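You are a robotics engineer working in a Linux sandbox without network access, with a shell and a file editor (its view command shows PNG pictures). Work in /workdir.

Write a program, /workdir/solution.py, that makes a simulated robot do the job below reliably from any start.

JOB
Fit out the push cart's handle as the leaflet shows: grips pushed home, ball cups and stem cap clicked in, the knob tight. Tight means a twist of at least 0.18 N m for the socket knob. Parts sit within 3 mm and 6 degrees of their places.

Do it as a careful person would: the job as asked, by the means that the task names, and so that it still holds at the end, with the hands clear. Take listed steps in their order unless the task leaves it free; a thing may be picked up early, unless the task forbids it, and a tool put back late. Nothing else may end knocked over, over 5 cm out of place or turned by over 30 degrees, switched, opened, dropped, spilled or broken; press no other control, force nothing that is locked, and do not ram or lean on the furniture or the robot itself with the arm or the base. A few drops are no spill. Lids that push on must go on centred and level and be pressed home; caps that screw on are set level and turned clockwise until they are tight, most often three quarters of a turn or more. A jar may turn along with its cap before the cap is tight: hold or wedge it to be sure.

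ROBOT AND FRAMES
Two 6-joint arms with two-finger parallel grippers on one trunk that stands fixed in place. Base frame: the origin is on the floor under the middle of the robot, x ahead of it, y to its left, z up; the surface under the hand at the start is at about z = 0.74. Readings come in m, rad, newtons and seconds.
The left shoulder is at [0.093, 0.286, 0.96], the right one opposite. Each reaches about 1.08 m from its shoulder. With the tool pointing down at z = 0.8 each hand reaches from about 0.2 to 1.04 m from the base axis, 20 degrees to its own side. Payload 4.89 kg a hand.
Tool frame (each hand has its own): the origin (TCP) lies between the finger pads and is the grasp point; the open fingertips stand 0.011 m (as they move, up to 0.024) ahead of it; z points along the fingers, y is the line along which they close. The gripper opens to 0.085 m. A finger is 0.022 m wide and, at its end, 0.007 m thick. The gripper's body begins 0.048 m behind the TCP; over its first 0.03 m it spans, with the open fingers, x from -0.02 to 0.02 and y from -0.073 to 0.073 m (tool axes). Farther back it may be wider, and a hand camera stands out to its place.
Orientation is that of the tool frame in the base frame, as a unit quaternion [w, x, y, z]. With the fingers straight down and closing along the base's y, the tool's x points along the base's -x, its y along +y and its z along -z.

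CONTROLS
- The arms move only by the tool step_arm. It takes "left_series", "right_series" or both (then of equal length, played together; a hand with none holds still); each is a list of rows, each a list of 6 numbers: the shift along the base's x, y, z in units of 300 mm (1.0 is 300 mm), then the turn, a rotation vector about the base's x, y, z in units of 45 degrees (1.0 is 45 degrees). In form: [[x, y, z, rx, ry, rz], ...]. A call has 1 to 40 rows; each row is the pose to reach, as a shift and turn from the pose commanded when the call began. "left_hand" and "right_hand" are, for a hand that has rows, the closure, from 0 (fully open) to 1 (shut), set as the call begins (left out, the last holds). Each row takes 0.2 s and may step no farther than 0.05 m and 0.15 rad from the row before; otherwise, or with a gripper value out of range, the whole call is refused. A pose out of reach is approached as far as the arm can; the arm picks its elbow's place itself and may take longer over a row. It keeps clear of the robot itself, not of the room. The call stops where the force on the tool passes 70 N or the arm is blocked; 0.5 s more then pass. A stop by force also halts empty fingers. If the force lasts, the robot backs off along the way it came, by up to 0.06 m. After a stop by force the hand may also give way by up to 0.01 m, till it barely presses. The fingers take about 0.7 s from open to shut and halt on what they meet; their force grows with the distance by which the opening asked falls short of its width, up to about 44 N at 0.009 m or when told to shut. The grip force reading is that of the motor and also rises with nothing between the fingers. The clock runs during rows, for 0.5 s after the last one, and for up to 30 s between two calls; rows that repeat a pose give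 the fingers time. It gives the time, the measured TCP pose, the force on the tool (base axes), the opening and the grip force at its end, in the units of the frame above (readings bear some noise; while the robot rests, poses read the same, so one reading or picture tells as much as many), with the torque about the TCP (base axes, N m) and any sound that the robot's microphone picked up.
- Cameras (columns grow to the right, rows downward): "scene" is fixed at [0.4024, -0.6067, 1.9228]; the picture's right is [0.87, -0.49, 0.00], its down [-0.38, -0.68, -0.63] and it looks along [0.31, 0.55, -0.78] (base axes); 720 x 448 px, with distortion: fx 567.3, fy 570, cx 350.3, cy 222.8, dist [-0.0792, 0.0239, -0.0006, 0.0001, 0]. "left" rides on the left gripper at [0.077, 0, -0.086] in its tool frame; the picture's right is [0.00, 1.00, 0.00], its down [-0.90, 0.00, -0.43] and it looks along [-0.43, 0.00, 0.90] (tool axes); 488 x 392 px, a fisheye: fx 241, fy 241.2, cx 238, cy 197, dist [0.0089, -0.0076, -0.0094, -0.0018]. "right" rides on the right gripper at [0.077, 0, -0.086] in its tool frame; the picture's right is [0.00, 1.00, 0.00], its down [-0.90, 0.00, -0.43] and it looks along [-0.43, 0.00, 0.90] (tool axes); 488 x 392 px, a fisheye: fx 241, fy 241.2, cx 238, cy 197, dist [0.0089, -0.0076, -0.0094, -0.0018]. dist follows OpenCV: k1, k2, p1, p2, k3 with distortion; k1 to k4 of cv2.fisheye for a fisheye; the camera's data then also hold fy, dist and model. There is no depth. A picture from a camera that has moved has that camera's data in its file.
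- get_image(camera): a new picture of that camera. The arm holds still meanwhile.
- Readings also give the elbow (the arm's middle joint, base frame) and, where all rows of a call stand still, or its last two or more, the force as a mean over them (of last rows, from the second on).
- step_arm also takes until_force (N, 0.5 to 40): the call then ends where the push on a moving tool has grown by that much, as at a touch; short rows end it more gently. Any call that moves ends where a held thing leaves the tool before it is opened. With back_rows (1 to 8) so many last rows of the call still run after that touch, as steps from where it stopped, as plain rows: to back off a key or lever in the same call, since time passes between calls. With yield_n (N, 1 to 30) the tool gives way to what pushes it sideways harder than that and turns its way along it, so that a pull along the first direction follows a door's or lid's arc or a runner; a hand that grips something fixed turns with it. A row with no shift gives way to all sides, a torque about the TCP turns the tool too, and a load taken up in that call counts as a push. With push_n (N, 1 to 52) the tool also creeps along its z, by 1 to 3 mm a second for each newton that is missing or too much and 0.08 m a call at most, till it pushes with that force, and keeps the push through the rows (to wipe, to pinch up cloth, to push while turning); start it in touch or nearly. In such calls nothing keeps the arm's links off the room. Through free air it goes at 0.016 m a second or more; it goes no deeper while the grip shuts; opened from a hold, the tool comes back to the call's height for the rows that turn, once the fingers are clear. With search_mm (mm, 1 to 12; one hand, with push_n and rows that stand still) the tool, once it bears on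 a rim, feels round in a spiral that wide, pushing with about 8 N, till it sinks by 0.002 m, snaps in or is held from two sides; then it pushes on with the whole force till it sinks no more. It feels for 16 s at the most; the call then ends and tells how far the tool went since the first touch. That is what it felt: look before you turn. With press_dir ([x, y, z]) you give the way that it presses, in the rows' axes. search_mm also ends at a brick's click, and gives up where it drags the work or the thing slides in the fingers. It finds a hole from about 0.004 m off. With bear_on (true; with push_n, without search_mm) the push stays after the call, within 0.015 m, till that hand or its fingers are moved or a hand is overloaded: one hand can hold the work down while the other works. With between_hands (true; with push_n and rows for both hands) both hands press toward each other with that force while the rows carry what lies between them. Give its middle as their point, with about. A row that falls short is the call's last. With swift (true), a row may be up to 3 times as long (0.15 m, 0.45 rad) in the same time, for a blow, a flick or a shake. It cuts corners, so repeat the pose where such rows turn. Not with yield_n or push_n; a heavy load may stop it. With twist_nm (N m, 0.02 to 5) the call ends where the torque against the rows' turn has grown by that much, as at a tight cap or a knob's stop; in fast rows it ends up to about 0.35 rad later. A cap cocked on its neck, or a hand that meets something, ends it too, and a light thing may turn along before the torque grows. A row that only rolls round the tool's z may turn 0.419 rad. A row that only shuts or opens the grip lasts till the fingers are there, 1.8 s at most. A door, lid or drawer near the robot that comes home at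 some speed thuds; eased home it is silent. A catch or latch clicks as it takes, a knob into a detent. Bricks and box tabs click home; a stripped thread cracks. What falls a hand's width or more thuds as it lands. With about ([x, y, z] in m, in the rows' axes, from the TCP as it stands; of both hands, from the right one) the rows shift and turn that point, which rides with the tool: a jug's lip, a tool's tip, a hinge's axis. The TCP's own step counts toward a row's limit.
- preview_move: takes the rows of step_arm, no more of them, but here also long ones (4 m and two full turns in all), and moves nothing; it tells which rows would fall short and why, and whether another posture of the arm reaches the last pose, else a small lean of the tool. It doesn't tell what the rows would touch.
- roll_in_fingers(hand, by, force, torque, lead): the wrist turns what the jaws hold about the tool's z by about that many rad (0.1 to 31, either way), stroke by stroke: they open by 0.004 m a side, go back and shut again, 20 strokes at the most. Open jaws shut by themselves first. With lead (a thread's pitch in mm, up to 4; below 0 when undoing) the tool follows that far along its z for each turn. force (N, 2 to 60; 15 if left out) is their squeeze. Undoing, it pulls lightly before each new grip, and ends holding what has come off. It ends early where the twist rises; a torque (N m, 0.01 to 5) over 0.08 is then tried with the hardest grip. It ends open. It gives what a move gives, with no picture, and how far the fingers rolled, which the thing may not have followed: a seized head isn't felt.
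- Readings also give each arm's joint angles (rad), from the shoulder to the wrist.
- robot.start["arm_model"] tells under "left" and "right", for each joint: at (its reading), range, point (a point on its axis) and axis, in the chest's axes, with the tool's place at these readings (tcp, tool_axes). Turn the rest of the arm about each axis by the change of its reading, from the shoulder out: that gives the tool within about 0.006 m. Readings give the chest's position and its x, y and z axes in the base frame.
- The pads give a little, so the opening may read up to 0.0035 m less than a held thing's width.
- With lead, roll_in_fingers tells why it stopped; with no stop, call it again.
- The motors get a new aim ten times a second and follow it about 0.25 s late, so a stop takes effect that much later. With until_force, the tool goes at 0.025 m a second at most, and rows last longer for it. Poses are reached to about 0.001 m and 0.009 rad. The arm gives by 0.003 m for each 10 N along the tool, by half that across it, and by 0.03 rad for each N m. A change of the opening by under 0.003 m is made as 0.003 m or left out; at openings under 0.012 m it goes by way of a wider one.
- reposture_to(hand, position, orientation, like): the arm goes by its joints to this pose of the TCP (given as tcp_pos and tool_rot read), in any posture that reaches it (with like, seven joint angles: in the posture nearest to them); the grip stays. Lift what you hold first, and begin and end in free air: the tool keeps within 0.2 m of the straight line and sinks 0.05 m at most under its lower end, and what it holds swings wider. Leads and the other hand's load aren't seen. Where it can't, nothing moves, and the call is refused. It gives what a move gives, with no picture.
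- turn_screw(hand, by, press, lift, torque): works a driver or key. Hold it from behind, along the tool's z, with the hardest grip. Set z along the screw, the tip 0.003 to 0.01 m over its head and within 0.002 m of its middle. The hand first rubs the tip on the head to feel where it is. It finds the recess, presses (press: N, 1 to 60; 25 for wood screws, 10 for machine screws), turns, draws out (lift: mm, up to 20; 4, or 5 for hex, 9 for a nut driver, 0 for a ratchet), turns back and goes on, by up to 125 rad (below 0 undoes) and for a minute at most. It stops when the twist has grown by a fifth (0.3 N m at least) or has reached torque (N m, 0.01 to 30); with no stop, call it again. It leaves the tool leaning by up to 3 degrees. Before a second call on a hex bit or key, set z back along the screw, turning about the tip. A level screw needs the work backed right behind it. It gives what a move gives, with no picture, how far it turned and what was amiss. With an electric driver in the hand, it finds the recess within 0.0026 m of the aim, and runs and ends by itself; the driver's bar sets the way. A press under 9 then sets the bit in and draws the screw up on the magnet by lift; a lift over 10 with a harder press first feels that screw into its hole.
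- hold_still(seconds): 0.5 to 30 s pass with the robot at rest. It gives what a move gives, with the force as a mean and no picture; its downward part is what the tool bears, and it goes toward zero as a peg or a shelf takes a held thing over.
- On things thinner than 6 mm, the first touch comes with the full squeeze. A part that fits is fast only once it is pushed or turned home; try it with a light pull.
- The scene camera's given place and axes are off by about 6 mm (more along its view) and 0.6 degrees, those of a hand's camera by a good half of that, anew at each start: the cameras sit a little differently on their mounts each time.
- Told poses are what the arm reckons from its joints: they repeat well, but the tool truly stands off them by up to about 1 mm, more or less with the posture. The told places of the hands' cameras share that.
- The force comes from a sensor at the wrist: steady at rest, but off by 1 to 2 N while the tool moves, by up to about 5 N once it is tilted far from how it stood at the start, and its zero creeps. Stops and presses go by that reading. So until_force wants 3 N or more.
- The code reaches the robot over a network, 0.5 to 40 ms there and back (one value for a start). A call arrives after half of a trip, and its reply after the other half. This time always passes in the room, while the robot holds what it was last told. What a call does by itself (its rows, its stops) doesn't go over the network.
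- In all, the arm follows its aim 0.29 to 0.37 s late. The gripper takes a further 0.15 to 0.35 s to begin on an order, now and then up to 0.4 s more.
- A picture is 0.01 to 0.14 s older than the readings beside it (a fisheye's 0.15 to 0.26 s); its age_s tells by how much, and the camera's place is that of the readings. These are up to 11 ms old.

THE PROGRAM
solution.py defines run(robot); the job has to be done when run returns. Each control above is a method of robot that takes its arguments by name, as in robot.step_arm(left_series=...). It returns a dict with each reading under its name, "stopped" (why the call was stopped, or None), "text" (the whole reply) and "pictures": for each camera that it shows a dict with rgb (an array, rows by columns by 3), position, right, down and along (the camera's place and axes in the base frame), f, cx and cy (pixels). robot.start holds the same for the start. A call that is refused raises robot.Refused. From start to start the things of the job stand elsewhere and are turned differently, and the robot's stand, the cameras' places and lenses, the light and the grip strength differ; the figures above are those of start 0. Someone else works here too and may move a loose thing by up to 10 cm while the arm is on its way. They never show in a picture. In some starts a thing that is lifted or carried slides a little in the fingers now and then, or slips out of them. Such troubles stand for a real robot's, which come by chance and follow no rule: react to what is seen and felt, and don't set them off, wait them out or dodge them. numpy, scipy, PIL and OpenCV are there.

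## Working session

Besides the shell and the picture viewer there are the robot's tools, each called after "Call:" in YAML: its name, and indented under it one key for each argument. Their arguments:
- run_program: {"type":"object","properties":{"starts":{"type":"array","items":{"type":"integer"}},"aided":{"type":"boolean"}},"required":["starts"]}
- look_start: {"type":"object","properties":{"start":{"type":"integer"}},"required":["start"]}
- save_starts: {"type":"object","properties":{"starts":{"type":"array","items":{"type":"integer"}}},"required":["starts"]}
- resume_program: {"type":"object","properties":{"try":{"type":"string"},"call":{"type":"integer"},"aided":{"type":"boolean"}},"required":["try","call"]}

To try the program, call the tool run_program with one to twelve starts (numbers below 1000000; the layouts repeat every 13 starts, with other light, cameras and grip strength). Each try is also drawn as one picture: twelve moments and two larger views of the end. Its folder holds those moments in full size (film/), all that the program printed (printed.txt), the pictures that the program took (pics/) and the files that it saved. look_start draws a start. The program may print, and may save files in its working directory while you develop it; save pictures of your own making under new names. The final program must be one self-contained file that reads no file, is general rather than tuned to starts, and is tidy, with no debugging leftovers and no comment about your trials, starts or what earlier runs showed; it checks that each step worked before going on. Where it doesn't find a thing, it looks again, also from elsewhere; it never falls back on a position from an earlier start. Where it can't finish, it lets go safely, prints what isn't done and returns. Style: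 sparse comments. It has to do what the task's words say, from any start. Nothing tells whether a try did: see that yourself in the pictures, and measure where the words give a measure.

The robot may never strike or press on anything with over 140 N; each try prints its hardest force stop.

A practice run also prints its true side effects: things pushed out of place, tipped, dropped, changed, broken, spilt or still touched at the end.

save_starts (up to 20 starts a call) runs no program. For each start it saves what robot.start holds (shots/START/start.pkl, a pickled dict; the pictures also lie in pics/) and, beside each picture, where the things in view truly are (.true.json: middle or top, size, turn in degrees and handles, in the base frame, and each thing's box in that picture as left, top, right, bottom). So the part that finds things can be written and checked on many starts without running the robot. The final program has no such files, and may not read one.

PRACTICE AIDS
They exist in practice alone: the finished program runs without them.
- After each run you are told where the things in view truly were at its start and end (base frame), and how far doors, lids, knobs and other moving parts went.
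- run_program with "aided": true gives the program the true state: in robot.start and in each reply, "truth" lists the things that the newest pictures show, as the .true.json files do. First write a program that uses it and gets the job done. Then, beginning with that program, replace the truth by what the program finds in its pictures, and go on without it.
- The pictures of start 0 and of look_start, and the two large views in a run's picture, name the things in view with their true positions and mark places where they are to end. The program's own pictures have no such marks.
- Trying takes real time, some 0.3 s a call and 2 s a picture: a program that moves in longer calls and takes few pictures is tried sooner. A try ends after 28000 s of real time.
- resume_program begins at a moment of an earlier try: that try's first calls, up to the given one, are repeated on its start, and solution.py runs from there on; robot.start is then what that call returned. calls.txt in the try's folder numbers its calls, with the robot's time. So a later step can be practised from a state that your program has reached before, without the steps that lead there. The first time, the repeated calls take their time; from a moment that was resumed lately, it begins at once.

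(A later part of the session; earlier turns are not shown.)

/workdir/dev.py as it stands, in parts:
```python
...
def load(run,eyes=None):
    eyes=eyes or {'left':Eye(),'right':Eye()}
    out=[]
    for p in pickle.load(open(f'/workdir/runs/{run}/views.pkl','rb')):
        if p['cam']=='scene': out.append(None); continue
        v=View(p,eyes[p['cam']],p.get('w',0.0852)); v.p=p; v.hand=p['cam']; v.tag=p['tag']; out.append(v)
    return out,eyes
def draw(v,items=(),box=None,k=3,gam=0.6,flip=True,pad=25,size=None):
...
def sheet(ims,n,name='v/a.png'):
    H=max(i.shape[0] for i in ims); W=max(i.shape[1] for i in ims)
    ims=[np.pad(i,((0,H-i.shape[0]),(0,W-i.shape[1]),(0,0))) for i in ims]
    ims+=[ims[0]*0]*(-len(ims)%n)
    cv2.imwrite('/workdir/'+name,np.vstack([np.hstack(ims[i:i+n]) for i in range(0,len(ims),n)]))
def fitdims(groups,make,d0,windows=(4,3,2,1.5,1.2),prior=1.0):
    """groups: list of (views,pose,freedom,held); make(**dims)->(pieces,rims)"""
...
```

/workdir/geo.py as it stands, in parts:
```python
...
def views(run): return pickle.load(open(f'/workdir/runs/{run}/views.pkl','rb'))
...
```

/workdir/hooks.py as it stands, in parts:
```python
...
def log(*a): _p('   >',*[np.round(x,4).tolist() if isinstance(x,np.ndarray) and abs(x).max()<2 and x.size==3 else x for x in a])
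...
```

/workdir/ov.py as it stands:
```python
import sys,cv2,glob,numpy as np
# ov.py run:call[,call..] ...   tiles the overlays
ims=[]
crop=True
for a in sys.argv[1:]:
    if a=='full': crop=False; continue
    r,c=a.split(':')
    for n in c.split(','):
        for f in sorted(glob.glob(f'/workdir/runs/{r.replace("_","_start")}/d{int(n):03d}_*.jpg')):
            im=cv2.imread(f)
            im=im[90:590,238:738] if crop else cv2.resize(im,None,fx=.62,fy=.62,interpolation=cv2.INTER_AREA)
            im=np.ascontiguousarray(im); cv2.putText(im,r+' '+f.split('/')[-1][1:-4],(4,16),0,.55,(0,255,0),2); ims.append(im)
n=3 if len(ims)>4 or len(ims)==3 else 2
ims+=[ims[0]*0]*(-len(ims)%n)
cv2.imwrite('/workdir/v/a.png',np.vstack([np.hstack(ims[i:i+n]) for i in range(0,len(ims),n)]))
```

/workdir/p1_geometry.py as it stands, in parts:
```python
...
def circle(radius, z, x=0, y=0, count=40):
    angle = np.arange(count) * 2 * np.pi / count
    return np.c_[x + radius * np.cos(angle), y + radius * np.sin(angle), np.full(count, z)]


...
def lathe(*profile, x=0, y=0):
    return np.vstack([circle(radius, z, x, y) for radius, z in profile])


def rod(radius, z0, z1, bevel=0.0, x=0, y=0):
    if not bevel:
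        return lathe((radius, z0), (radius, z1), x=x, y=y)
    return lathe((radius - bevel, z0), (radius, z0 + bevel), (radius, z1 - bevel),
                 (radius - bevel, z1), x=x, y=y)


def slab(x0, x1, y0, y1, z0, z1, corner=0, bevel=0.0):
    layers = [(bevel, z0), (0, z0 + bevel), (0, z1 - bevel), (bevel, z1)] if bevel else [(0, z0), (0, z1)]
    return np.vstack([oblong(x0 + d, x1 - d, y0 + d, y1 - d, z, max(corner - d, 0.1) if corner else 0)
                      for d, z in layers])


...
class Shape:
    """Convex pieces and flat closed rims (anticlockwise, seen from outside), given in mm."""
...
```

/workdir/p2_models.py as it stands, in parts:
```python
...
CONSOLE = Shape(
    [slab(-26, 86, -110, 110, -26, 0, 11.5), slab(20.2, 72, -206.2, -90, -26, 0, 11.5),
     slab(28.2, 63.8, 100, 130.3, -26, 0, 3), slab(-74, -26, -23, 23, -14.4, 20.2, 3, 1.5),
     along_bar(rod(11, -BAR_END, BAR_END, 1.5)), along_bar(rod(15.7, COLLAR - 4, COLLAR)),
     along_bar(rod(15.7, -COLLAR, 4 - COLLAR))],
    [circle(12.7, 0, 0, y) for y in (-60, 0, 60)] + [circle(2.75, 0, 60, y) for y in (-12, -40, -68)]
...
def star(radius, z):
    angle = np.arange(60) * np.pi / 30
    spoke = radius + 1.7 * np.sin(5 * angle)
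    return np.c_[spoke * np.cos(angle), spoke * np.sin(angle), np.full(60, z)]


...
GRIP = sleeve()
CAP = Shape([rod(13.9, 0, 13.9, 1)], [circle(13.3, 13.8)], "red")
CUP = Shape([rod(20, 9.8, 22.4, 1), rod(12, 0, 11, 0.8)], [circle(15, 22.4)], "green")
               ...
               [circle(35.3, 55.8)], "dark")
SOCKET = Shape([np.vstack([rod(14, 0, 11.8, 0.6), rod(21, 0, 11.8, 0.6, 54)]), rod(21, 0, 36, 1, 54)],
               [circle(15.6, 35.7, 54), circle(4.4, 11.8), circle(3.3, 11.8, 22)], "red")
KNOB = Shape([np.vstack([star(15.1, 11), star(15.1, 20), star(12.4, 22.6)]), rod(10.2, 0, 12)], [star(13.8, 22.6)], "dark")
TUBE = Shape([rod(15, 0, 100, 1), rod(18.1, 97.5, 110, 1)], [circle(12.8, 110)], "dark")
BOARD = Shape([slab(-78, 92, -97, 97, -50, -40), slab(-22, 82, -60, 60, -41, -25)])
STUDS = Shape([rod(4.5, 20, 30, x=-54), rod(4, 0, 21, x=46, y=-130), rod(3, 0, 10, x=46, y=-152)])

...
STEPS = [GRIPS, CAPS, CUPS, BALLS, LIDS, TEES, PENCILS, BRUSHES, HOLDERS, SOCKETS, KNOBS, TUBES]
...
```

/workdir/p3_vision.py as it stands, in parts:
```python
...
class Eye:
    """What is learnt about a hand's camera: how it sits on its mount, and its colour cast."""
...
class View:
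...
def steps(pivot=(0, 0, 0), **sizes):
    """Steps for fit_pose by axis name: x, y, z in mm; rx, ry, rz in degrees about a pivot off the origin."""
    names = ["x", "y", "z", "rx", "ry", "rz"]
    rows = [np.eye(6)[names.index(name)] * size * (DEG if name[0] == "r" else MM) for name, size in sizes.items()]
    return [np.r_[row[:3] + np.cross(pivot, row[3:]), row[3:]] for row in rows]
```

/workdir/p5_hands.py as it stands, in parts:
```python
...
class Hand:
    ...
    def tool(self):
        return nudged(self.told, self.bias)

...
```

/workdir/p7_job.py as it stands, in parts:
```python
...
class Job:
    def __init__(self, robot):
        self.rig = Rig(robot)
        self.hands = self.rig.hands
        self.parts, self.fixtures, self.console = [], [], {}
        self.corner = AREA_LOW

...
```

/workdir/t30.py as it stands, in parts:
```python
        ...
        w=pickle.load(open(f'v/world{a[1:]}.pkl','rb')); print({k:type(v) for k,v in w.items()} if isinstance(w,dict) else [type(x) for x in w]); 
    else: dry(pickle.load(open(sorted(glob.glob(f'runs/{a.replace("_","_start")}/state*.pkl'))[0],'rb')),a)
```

```bash
cd /workdir && cat > slides.py <<'E'
import re,glob,sys,numpy as np
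np.set_printoptions(precision=1,suppress=True)
def vec(l): return np.array(l[l.index('[')+1:l.index(']')].replace(',',' ').split(),float)
tot=0
for d in sorted(sum([glob.glob(f'/workdir/runs/{r}_start*') for r in sys.argv[1:]],[])):
    L=open(d+'/log.txt').read().split('\n'); kind=None; held=None;n=None
    for l in L:
        m=re.match(r'^(\d+) ',l)
        if m: n=m.group(1)
        if '=====' in l: kind=l.split('=====')[1][:16]
        if l.startswith('   > held'): held=l[10:]; tot+=1
        if 'TRUE slide' in l:
            v=vec(l); h=vec(held); sup=float(held.split(']')[1])
            if abs(v).max()>1.5 or abs(h[:3]).max()>1.6 or sup<0.55: print(d[14:],n,kind,'fit',h[:3],np.round(h[3:]/17.45),sup,'| true',v,l[l.index(']')+1:])
        if 'left the tool' in l: print(d[14:],n,kind,'DROP')
print(tot)
E
python3 slides.py 009
```

```text
009_start0 32  foam grip left  fit [-2.  -0.3 -0.4] [-0.  0.  0.] 0.84 | true [ 0.  0. -0.]  tilt 1 pitch 0
009_start0 51  foam grip left  fit [-0.2 -0.1 -0. ] [ 0.  0. -0.] 0.76 | true [ 3. -1.  0.]  tilt 1 pitch 0
009_start0 160  golf ball left  fit [ 0.4 -0.1  0. ] [-0. -0. -0.] 0.96 | true [ 2. -0. -0.]  tilt 1 pitch 0
009_start0 281  umbrella socket fit [-1.8  0.1  1.6] [ 0. -0. -0.] 0.81 | true [-1.  0.  0.]  tilt 0 pitch 0
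009_start1 65  foam grip left  fit [ 1.1  0.2 -0.9] [-0.  0.  0.] 0.92 | true [ 2. -1.  0.]  tilt 1 pitch 0
009_start1 100  ball cup left 1 fit [-0.1  0.2 -0. ] [-0.  0. -0.] 0.88 | true [ 2. -1. -0.]  tilt 0 pitch 0
009_start1 115  ball cup left 4 fit [-0.1 -0.  -0. ] [ 0.  0. -0.] 0.92 | true [ 2. -1. -0.]  tilt 0 pitch 0
009_start1 129  ball cup left 4 fit [-0.3  0.2 -0.1] [0. 0. 0.] 0.9 | true [ 2. -1. -0.]  tilt 1 pitch 1
009_start1 297  golf ball left  fit [-0.1  0.1 -0. ] [ 0. -0.  0.] 0.93 | true [ 2. -0. -0.]  tilt 1 pitch 0
009_start1 310  golf ball left  fit [0.1 0.1 0. ] [ 0. -0. -0.] 0.74 | true [ 2. -1. -1.]  tilt 0 pitch 0
009_start1 343  golf tee right  fit [ 0.3  0.  -0.1] [0. 0. 0.] 0.94 | true [ 2. -1. -1.]  tilt 1 pitch 16
009_start1 359  golf tee right  fit [ 0.2  0.3 -0.1] [ 0.  0. -0.] 0.9 | true [ 2. -1. -0.]  tilt 2 pitch 15
009_start1 573  umbrella tube r fit [ 0.2 -0.1  0. ] [ 0.  0. -0.] 0.68 | true [ 1. -2.  0.]  tilt 1 pitch 0
009_start2 44  foam grip left  fit [-0.3 -0.2 -0. ] [-0.  0.  0.] 0.84 | true [ 2. -0.  0.]  tilt 0 pitch 0
009_start2 172  golf ball left  fit [ 0.6 -0.3 -5.6] [ 0. -0.  0.] 0.81 | true [ 2.  1. -5.]  tilt 0 pitch 0
009_start2 189  lid left 15.0 1 fit [ 0.2 -0.1 -0.1] [ 0. -0. -0.] 0.77 | true [ 3. -0. -0.]  tilt 0 pitch 0
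009_start2 220  golf tee right  fit [ 0.2 -0.1 -0.1] [0. 0. 0.] 0.9 | true [ 2.  0. -1.]  tilt 2 pitch 17
009_start2 277  drink holder le fit [-0.9 -0.2 -0.1] [-0.  0. -0.] 0.92 | true [-1.  2.  0.]  tilt 0 pitch 0
009_start2 292  umbrella socket fit [-2.1  0.1  1.6] [-0. -1.  0.] 0.89 | true [-0. -0. -1.]  tilt 0 pitch 0
009_start3 100  stem cap left 1 fit [ 1.9 -0.1 -3.5] [-0. -0. -0.] 0.73 | true [ 3. -1. -3.]  tilt 0 pitch 0
009_start5 127  ball cup left 2 fit [-0.2  0.3 -0. ] [ 0.  0. -0.] 0.86 | true [ 1. -0. -2.]  tilt 1 pitch 2
009_start5 142  ball cup left 2 fit [-0.2  0.3 -0.1] [ 0. -0.  0.] 0.85 | true [ 2. -1. -1.]  tilt 1 pitch 1
009_start5 158  ball cup left 2 fit [-0.3  0.2 -0.1] [ 0.  0. -0.] 0.74 | true [ 2. -0. -2.]  tilt 2 pitch 3
009_start5 173  ball cup left 1 fit [ 2.5  0.3 -2.6] [ 0.  4. -0.] 0.88 | true [ 2. -0. -2.]  tilt 3 pitch 3
009_start5 367  pencil right 15 fit [-0.  -0.2 -0. ] [ 0. -0.  0.] 0.65 | true [-2. -0.  1.]  tilt 0 pitch 15
009_start5 413  umbrella socket fit [-1.7  0.3  2.3] [-0. -0.  0.] 0.84 | true [-0. -1.  0.]  tilt 0 pitch 0
009_start5 427  knob right 15.0 DROP
009_start5 456  knob right 15.0 DROP
009_start7 32  aside drink hol fit [-0.   0.6  0.1] [-0.  0. -0.] 0.7 | true [-11.  -6.   0.]  tilt 0 pitch 0
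009_start7 81  foam grip left  fit [0.2 0.1 0. ] [-0.  0.  0.] 0.85 | true [2. 1. 0.]  tilt 1 pitch 15
009_start7 146  ball cup left 3 fit [-0.2  0.1 -0.1] [ 0.  0. -0.] 0.85 | true [ 1. -1. -3.]  tilt 0 pitch 0
009_start7 344  drink holder le fit [-0.1  0.8  0.1] [ 0.  0. -0.] 0.82 | true [-6. 11.  0.]  tilt 0 pitch 0
135
```

```bash
cd /workdir && cat dev.py && cat t24.py && python3 ov.py 009_0:281 009_2:292 009_5:413 009_7:32,344,26 && grep -n "sighted" runs/009_start7/log.txt | head -2; ls runs/009_start7/d0[2-4]*; ls runs/009_start1/d3[6-9]*
```

```text
import pickle,json,sys,time
for f in ('p1_geometry','p2_models','p3_vision','p4_finding','p5_hands','p6_plan','p7_job'): exec(compile(open(f'/workdir/{f}.py').read(),f,'exec'))
np.set_printoptions(precision=4,suppress=True,linewidth=190)
def load(run,eyes=None):
    eyes=eyes or {'left':Eye(),'right':Eye()}
    out=[]
    for p in pickle.load(open(f'/workdir/runs/{run}/views.pkl','rb')):
        if p['cam']=='scene': out.append(None); continue
        v=View(p,eyes[p['cam']],p.get('w',0.0852)); v.p=p; v.hand=p['cam']; v.tag=p['tag']; out.append(v)
    return out,eyes
def draw(v,items=(),box=None,k=3,gam=0.6,flip=True,pad=25,size=None):
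    im=cv2.resize(np.ascontiguousarray(v.rgb[:,:,::-1]),None,fx=k,fy=k,interpolation=cv2.INTER_CUBIC)
    im=(255*(np.clip(im,0,255)/255)**gam).astype(np.uint8); allp=[]
    for shape,pose in items:
        L=Outline(v,shape,pose,spacing=max(1.5,7/k)); allp.append(L.pixels)
        for q,o in zip(L.pixels,L.outer):
            q=((q+.5)*k-.5).round().astype(int); im[q[1]:q[1]+2,q[0]:q[0]+2]=(255,0,255) if o else (0,255,255)
    if size is not None:
        c=np.vstack(allp); c=(c.min(0)+c.max(0))/2 if len(c) else np.array([244,196]); c=np.clip(c,np.array(size)/2,[488,392]-np.array(size)/2); a=(c-np.array(size)/2).astype(int); box=(*a,*(a+size))
    if box is not None: im=im[int(box[1]*k):int(box[1]*k)+int((box[3]-box[1])*k),int(box[0]*k):int(box[0]*k)+int((box[2]-box[0])*k)]
    return np.ascontiguousarray(im[::-1,::-1]) if flip else im
def sheet(ims,n,name='v/a.png'):
    H=max(i.shape[0] for i in ims); W=max(i.shape[1] for i in ims)
    ims=[np.pad(i,((0,H-i.shape[0]),(0,W-i.shape[1]),(0,0))) for i in ims]
    ims+=[ims[0]*0]*(-len(ims)%n)
    cv2.imwrite('/workdir/'+name,np.vstack([np.hstack(ims[i:i+n]) for i in range(0,len(ims),n)]))
def fitdims(groups,make,d0,windows=(4,3,2,1.5,1.2),prior=1.0):
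    """groups: list of (views,pose,freedom,held); make(**dims)->(pieces,rims)"""
    names=list(d0); x0=np.r_[[d0[k] for k in names],np.zeros(sum(len(g[2]) for g in groups))]; x=x0.copy(); nd=len(names)
    def poses(x):
        o=nd; P=[]
        for g in groups:
            n=len(g[2]); P.append(nudged(g[1],x[o:o+n]@np.array(g[2]).reshape(n,6))); o+=n
        return P
    def pts(x):
        a,b=make(**dict(zip(names,x[:nd]))); return np.vstack(list(a)+list(b))*MM
    for w in windows:
        sh=Shape(*make(**dict(zip(names,x[:nd])))); L=[]
        for gi,(g,P) in enumerate(zip(groups,poses(x))):
            for v in g[0]:
                l=Outline(v,sh,v.tool@P if g[3] else P)
                if len(l.pixels)>3: l.scan(np.ceil(w)); L.append((gi,l,*l.snap(np.zeros(len(l.pixels)),w)))
        def res(x):
            p=pts(x); P=poses(x)
            return np.r_[np.concatenate([(l.offsets(carry(l.view.tool@P[gi] if groups[gi][3] else P[gi],p))-t)*np.sqrt(wt) for gi,l,t,wt in L]),(x-x0)*prior*0.3]
        x=least_squares(res,x,loss='soft_l1',f_scale=max(.3,w/5),diff_step=None,max_nfev=8,x_scale=1.0).x
    r=res(x); print({k:round(float(a),2) for k,a in zip(names,x)},'med',np.median(abs(r[r!=0])).round(2))
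    return Shape(*make(**dict(zip(names,x[:nd])))),poses(x)
exec(open('t21.py').read())
def hyp(view,kind,shape,held,others):
    pivot=held[:3,:3]@np.array(kind.hold)*MM
    r={}
    r[0]=fit_pose([view],shape,held,steps(pivot,y=.5,x=.25,z=.12,ry=.8 if kind is TEES else .1,rx=.5 if kind is TEES else .15,**({'rz':.3} if kind.period else {})),(2,),others,held=True)
    r[1]=fit_pose([view],shape,held,steps(pivot,x=1,z=1,y=.5,ry=.3,rx=.3,**({'rz':.3} if kind.period else {})),(14,14),others,held=True)
    r[2]=fit_pose([view],shape,held,steps(pivot,x=1,z=1,ry=1.5,y=.5,rx=.3,**({'rz':.3} if kind.period else {})),(10,10,8),others,held=True)
    return r
rng=np.random.default_rng(0)
for kind in STEPS:
    if sys.argv[1:] and not any(a in kind.name for a in sys.argv[1:]): continue
    print('##',kind.name)
    for e in evs(kind)[:11 if kind is TEES else 5]:
        h=e['held'].copy(); hold=np.array(kind.hold)*MM
        if kind is GRIPS and carry(h,hold)[0]**2>.02**2: h=h@frame(yaw=np.pi)
        if kind is not HOLDERS: h[1,3]-=carry(h,hold)[1]
        shape=sleeve(e['aim'].opening/.033) if kind is GRIPS else kind.shape
        others=[o for o in e['others']]
        r=hyp(e['aim'],kind,shape,h,others)
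        d=np.r_[rng.uniform(-8,8)*MM,0,rng.uniform(-8,8)*MM,0,0,0]
        r2=hyp(e['aim'],kind,shape,nudged(h,d),others)
        f=lambda p:' '.join('%5.1f'%x for x in between(h,p[0])[[0,1,2,4]]*[1e3,1e3,1e3,57.3])+' (%.2f)'%p[1]
        g=lambda p:' '.join('%5.1f'%x for x in between(h,p[0])[[0,2,4]]*[1e3,1e3,57.3])+' (%.2f)'%p[1]
        print(e['run'][-1],e['n'].rjust(3),f(r[0]),'|',g(r[1]),'|',g(r[2]),'|| syn',np.round(d[[0,2]]*1e3),'(%.2f)'%r2[0][1],g(r2[1]))
33:   > sighted drink holder [  0.71  -0.18  -0.06   0.     0.   -53.3 ] 0.78
52:   > sighted foam grip [ 0.66 -2.02 -0.01  0.    0.   -0.95] 0.8
runs/009_start7/d026_take.jpg
runs/009_start7/d032_down.jpg
runs/009_start7/d039_take.jpg
runs/009_start7/d045_aim.jpg
runs/009_start1/d367_done.jpg
runs/009_start1/d369_take.jpg
runs/009_start1/d375_take.jpg
runs/009_start1/d381_take.jpg
runs/009_start1/d387_take.jpg
```

View /workdir/v/a.png

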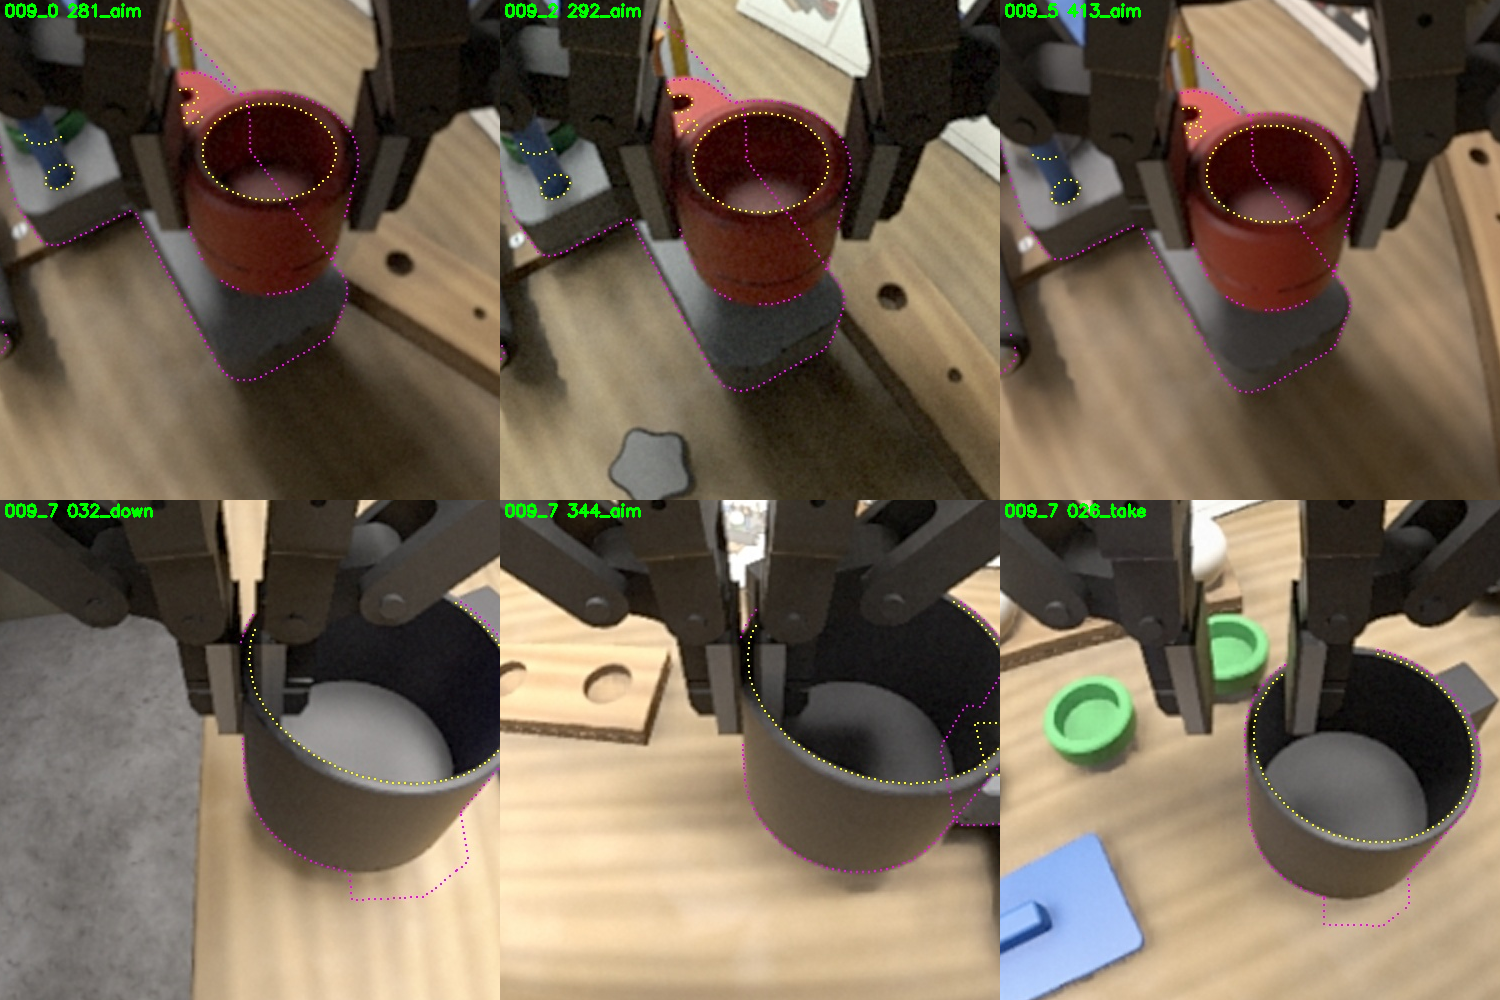

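```bash
cd /workdir && cat >> dev.py <<'E'
import glob
class R:
    def __init__(s,run):
        s.run=run=run.replace('_','_start'); s.dir=f'/workdir/runs/{run}'
        s.states=[pickle.load(open(f,'rb')) for f in sorted(glob.glob(s.dir+'/state*.pkl'))]
        st=s.states[0]; s.eyes={'left':Eye(),'right':Eye()}
        for e,d in zip(s.eyes.values(),st['eyes']): e.seat,e.cast=d[:2]
        s.raw={int(p['tag']):p for p in pickle.load(open(s.dir+'/views.pkl','rb'))}
        s.notes=pickle.load(open(s.dir+'/notes.pkl','rb')); s.console=dict(zip(('left','right'),st['console'])); s._v={}
    def view(s,n):
        if n not in s._v:
            p=s.raw[n]; v=View(p,s.eyes[p['cam']],p['w']); v.p=p; v.hand=p['cam']; v.tag=n; s._v[n]=v
        return s._v[n]
    def survey(s): return [s.view(n) for n in s.raw if n<=23]
    def state(s,n): return [t for t in s.states if t['n']<=max(n,s.states[0]['n'])][-1]
    def things(s,n,side='left',skip=None):
        st=s.state(n); K={k.name:k for k in STEPS}
        return [(sh,s.console[side]) for sh in (CONSOLE,BOARD,STUDS)]+[(Shape(a),p) for a,p in st['fixtures']]+[(K[k].shape,p) for k,p,_ in st['parts'] if skip is None or not skip(k,p)]
    def truth(s,n,name): return [t for t in s.raw[n]['truth'] or [] if name in t['name']]
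E
cat > t31.py <<'E'
from dev import *
G=[]
for run in '009_0 009_1 009_2 009_3 009_5 009_7'.split():
    r=R(run)
    for e in r.notes:
        if e['what']=='aim' and 'socket' in e['kind']:
            G.append(([r.view(e['n'])],e['held'],steps(x=.15,y=.3,z=.1,rz=.2),True))
            p=e['pose']; n=max(k for k in r.raw if k<e['n'])
            G.append(([r.view(n)],p,steps(x=.5,y=.5,rz=.3),False))
def make(r0,r1,h,t,ri,bv,xb,rh,xp,rp):
    return [np.vstack([rod(r0,0,t,.6),rod(r1,0,t,.6,xb)]),rod(r1,0,h,bv,xb)],[circle(ri,h-.1,xb),circle(rh,t),circle(rp,t,xp)]
sh,P=fitdims(G,make,dict(r0=14,r1=21,h=36,t=11.8,ri=15.6,bv=1,xb=54,rh=4.4,xp=22,rp=3.3),windows=(3,2,1.5,1.2),prior=1.5)
sheet([draw(g[0][0],[(sh,g[0][0].tool@p if g[3] else p)],size=(130,130),k=3) for g,p in zip(G,P)][:8],4)
E
python3 t31.py
```

```text
{'r0': 14.1, 'r1': 20.88, 'h': 34.88, 't': 11.96, 'ri': 15.34, 'bv': 0.19, 'xb': 53.91, 'rh': 4.27, 'xp': 21.94, 'rp': 3.4} med 0.18
```

View /workdir/v/a.png

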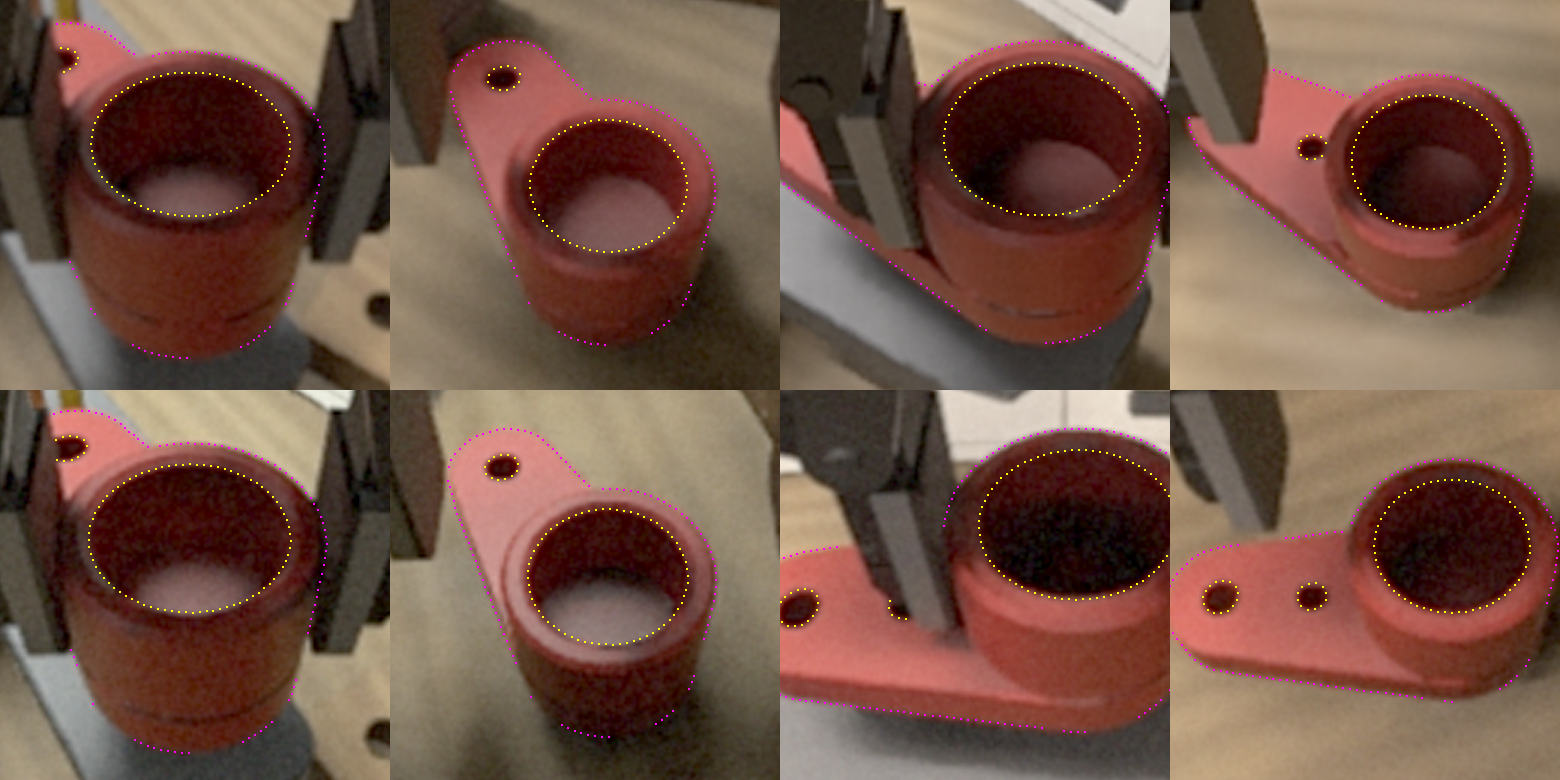

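```bash
cd /workdir && cat > t32.py <<'E'
from dev import *
RS=[R(run) for run in '009_0 009_1 009_2 009_3 009_5 009_7'.split()]
def groups(name,bad=(),loose=True):
    G=[]
    for r in RS:
        for e in r.notes:
            if e['what']=='aim' and name in e['kind'] and (r.run[-1],e['n']) not in bad:
                rz=dict(rz=.6) if name in('knob','holder','lid') else {}
                G.append(([r.view(e['n'])],e['held'],steps(x=.2,y=.4,z=.1,**rz),True))
                p=e['pose']; n=max(k for k in r.raw if k<e['n'])
                if loose: G.append(([r.view(n)],p,steps(x=.5,y=.5,**rz),False))
    return G
def st(r,a,z):
    angle=np.arange(60)*np.pi/30; s=r+a*np.sin(5*angle); return np.c_[s*np.cos(angle),s*np.sin(angle),np.full(60,z)]
M={'knob':(lambda r,a,z0,z1,z2,r2,rh,rr,zr:([np.vstack([st(r,a,z0),st(r,a,z1),st(r2,a,z2)]),rod(rh,0,12)],[st(rr,a,zr)]),dict(r=15.1,a=1.7,z0=11,z1=20,z2=22.6,r2=12.4,rh=10.2,rr=14.5,zr=20.5),[('5',439),('7',372)]),
 'tube':(lambda r,rc,z0,h,b,ri,zi:([rod(r,0,100,1),rod(rc,z0,h,b)],[circle(ri,zi)]),dict(r=15,rc=18.1,z0=97.5,h=110,b=1,ri=12.8,zi=110),[]),
 'cap':(lambda r,h,b,rr,zr:([rod(r,0,h,b)],[circle(rr,zr)]),dict(r=13.9,h=13.9,b=1,rr=13.3,zr=13.8),[('3',100)]),
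 'holder':(lambda r,h,ri,x,w,z0:([rod(r,0,h,.6),slab(36,x,-w,w,z0,h),slab(43,x,-w,w,26,50)],[circle(ri,h)]),dict(r=38,h=55.8,ri=35.3,x=53,w=9.8,z0=48),[('7',32),('7',344)]),
 'brush':(lambda r,r1,z1,z2,r2,r3,h:([rod(r,0,52),rod(r1,51,z1+1),rod(r2,z1,z2),rod(r3,76,h)],[]),dict(r=5.8,r1=5.8,z1=68,z2=77,r2=8.7,r3=8.1,h=96),[]),
 'pencil':(lambda r,z,h:([rod(r,0,z),lathe((r,z-.5),(.5,h))],[]),dict(r=3.2,z=74,h=88),[])}
ims=[]
for name in sys.argv[1:]:
    make,d0,bad=M[name]; G=groups(name,bad); print(name,len(G),end=' ')
    sh,P=fitdims(G,make,d0,windows=(3,2,1.5,1.2),prior=1.5)
    ims+=[draw(g[0][0],[(sh,g[0][0].tool@p if g[3] else p)],size=(130,130),k=3) for g,p in list(zip(G,P))[2:6]]
sheet(ims,4)
E
python3 t32.py knob tube cap; cp v/a.png v/b.png;  python3 t32.py holder brush pencil
```

```text
knob 10 {'r': 15.1, 'a': 1.77, 'z0': 11.0, 'z1': 20.13, 'z2': 22.36, 'r2': 12.87, 'rh': 10.1, 'rr': 15.35, 'zr': 20.17} med 0.23
tube 16 {'r': 14.83, 'rc': 17.63, 'z0': 96.08, 'h': 110.62, 'b': 1.31, 'ri': 12.88, 'zi': 110.71} med 0.21
cap 12 {'r': 13.67, 'h': 14.1, 'b': 0.77, 'rr': 12.9, 'zr': 14.45} med 0.18
holder 12 {'r': 38.09, 'h': 56.06, 'ri': 35.2, 'x': 52.85, 'w': 9.65, 'z0': 48.0} med 0.17
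brush 12 {'r': 5.75, 'r1': 5.73, 'z1': 67.67, 'z2': 75.8, 'r2': 8.5, 'r3': 8.3, 'h': 95.85} med 0.21
pencil 12 {'r': 3.13, 'z': 73.86, 'h': 87.55} med 0.23
```

View /workdir/v/b.png

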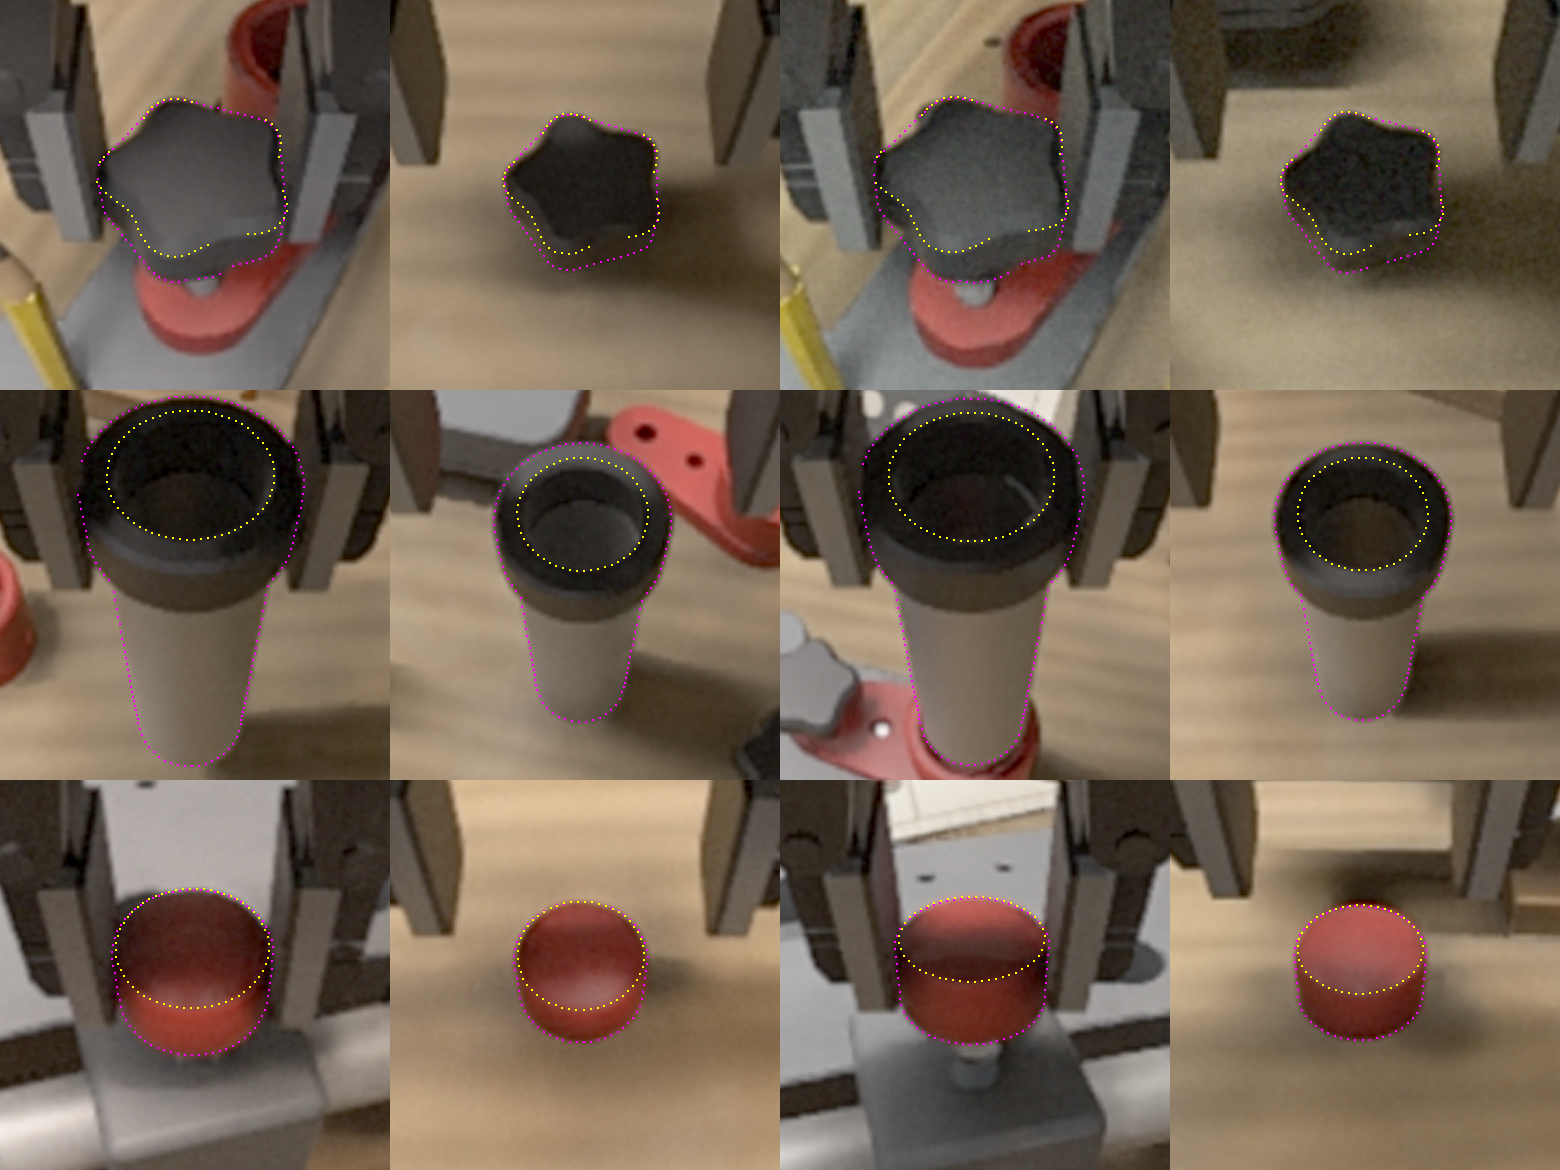

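```bash
cd /workdir && python3 - <<'E'
import re
s=open('p2_models.py').read()
s=s.replace('CAP = Shape([rod(13.9, 0, 13.9, 1)], [circle(13.3, 13.8)], "red")','CAP = Shape([rod(13.7, 0, 14.1, 0.8)], [circle(12.9, 14.4)], "red")')
s=s.replace('''SOCKET = Shape([np.vstack([rod(14, 0, 11.8, 0.6), rod(21, 0, 11.8, 0.6, 54)]), rod(21, 0, 36, 1, 54)],
               [circle(15.6, 35.7, 54), circle(4.4, 11.8), circle(3.3, 11.8, 22)], "red")''','''SOCKET = Shape([np.vstack([rod(14.1, 0, 12, 0.6), rod(20.9, 0, 12, 0.6, 54)]), rod(20.9, 0, 35, 0.3, 54)],
               [circle(15.35, 35, 54), circle(4.3, 12), circle(3.4, 12, 22)], "red")''')
s=s.replace('KNOB = Shape([np.vstack([star(15.1, 11), star(15.1, 20), star(12.4, 22.6)]), rod(10.2, 0, 12)], [star(13.8, 22.6)], "dark")','KNOB = Shape([np.vstack([star(15.1, 11), star(15.1, 20.1), star(12.9, 22.4)]), rod(10.1, 0, 12)],\n             [star(15.3, 20.3)], "dark")')
s=s.replace('TUBE = Shape([rod(15, 0, 100, 1), rod(18.1, 97.5, 110, 1)], [circle(12.8, 110)], "dark")','TUBE = Shape([rod(14.85, 0, 100, 1), rod(17.7, 96, 110.6, 1.3)], [circle(12.9, 110.7)], "dark")')
s=s.replace('rod(4, 0, 21, x=46, y=-130)','rod(3.5, 0, 21, x=46, y=-130)')
open('p2_models.py','w').write(s)
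E
grep -n -A12 "^368 " runs/009_start1/log.txt | cut -c1-150; grep -E "=====|sighted golf tee" runs/009_start1/log.txt | grep tee | head; python3 ov.py 009_1:369,375,381,387
```

```text
635:368 r 10 {right_hand: 0.68} t 608.3 [0.9544, -0.2923, 0.8399] F [-1.5, -0.4, -0.7] M [0.07, -0.24, -0.05] w 0.0272 0.1
636-369 look right
637-   > sighted golf tee [0. 0. 0. 0. 0. 0.] 0.0
638-370 r 12 {right_hand: 0.0} t 611.4 [0.8603, -0.289, 0.9507] F [-0.3, 0.5, 0.0] M [-0.08, -0.05, -0.02] w 0.0852 0.0
639-371 look right
640-372 r 12 {right_hand: 0.0} t 614.4 [0.8608, -0.2892, 0.95] F [-0.5, 0.4, -0.1] M [-0.08, -0.07, -0.02] w 0.0852 0.2
641-373 look right
642-   > refound golf tee [0.9552, -0.2875, 0.745]
643-   > TROUBLE the golf tee has moved
644-   > ===== golf tee right 13.8 1.19
645-374 r 6 {right_hand: 0.68} t 616.8 [0.9543, -0.2918, 0.84] F [-1.8, -0.2, -0.5] M [0.03, -0.25, -0.09] w 0.0264 0.0
646-375 look right
647-   > sighted golf tee [0. 0. 0. 0. 0. 0.] 0.0
   > ===== golf tee right 7.4 0.95
   > sighted golf tee [-0.93  0.55  0.01 27.26  6.75  0.  ] 0.98
   > ===== golf tee right 7.1 1.07
   > sighted golf tee [-1.26  1.33  0.01 30.4   6.34 -0.  ] 0.97
   > ===== golf tee right 13.4 1.17
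   > sighted golf tee [0. 0. 0. 0. 0. 0.] 0.0
   > ===== golf tee right 13.8 1.19
   > sighted golf tee [0. 0. 0. 0. 0. 0.] 0.0
   > ===== golf tee right 13.9 1.18
   > sighted golf tee [0. 0. 0. 0. 0. 0.] 0.0
```

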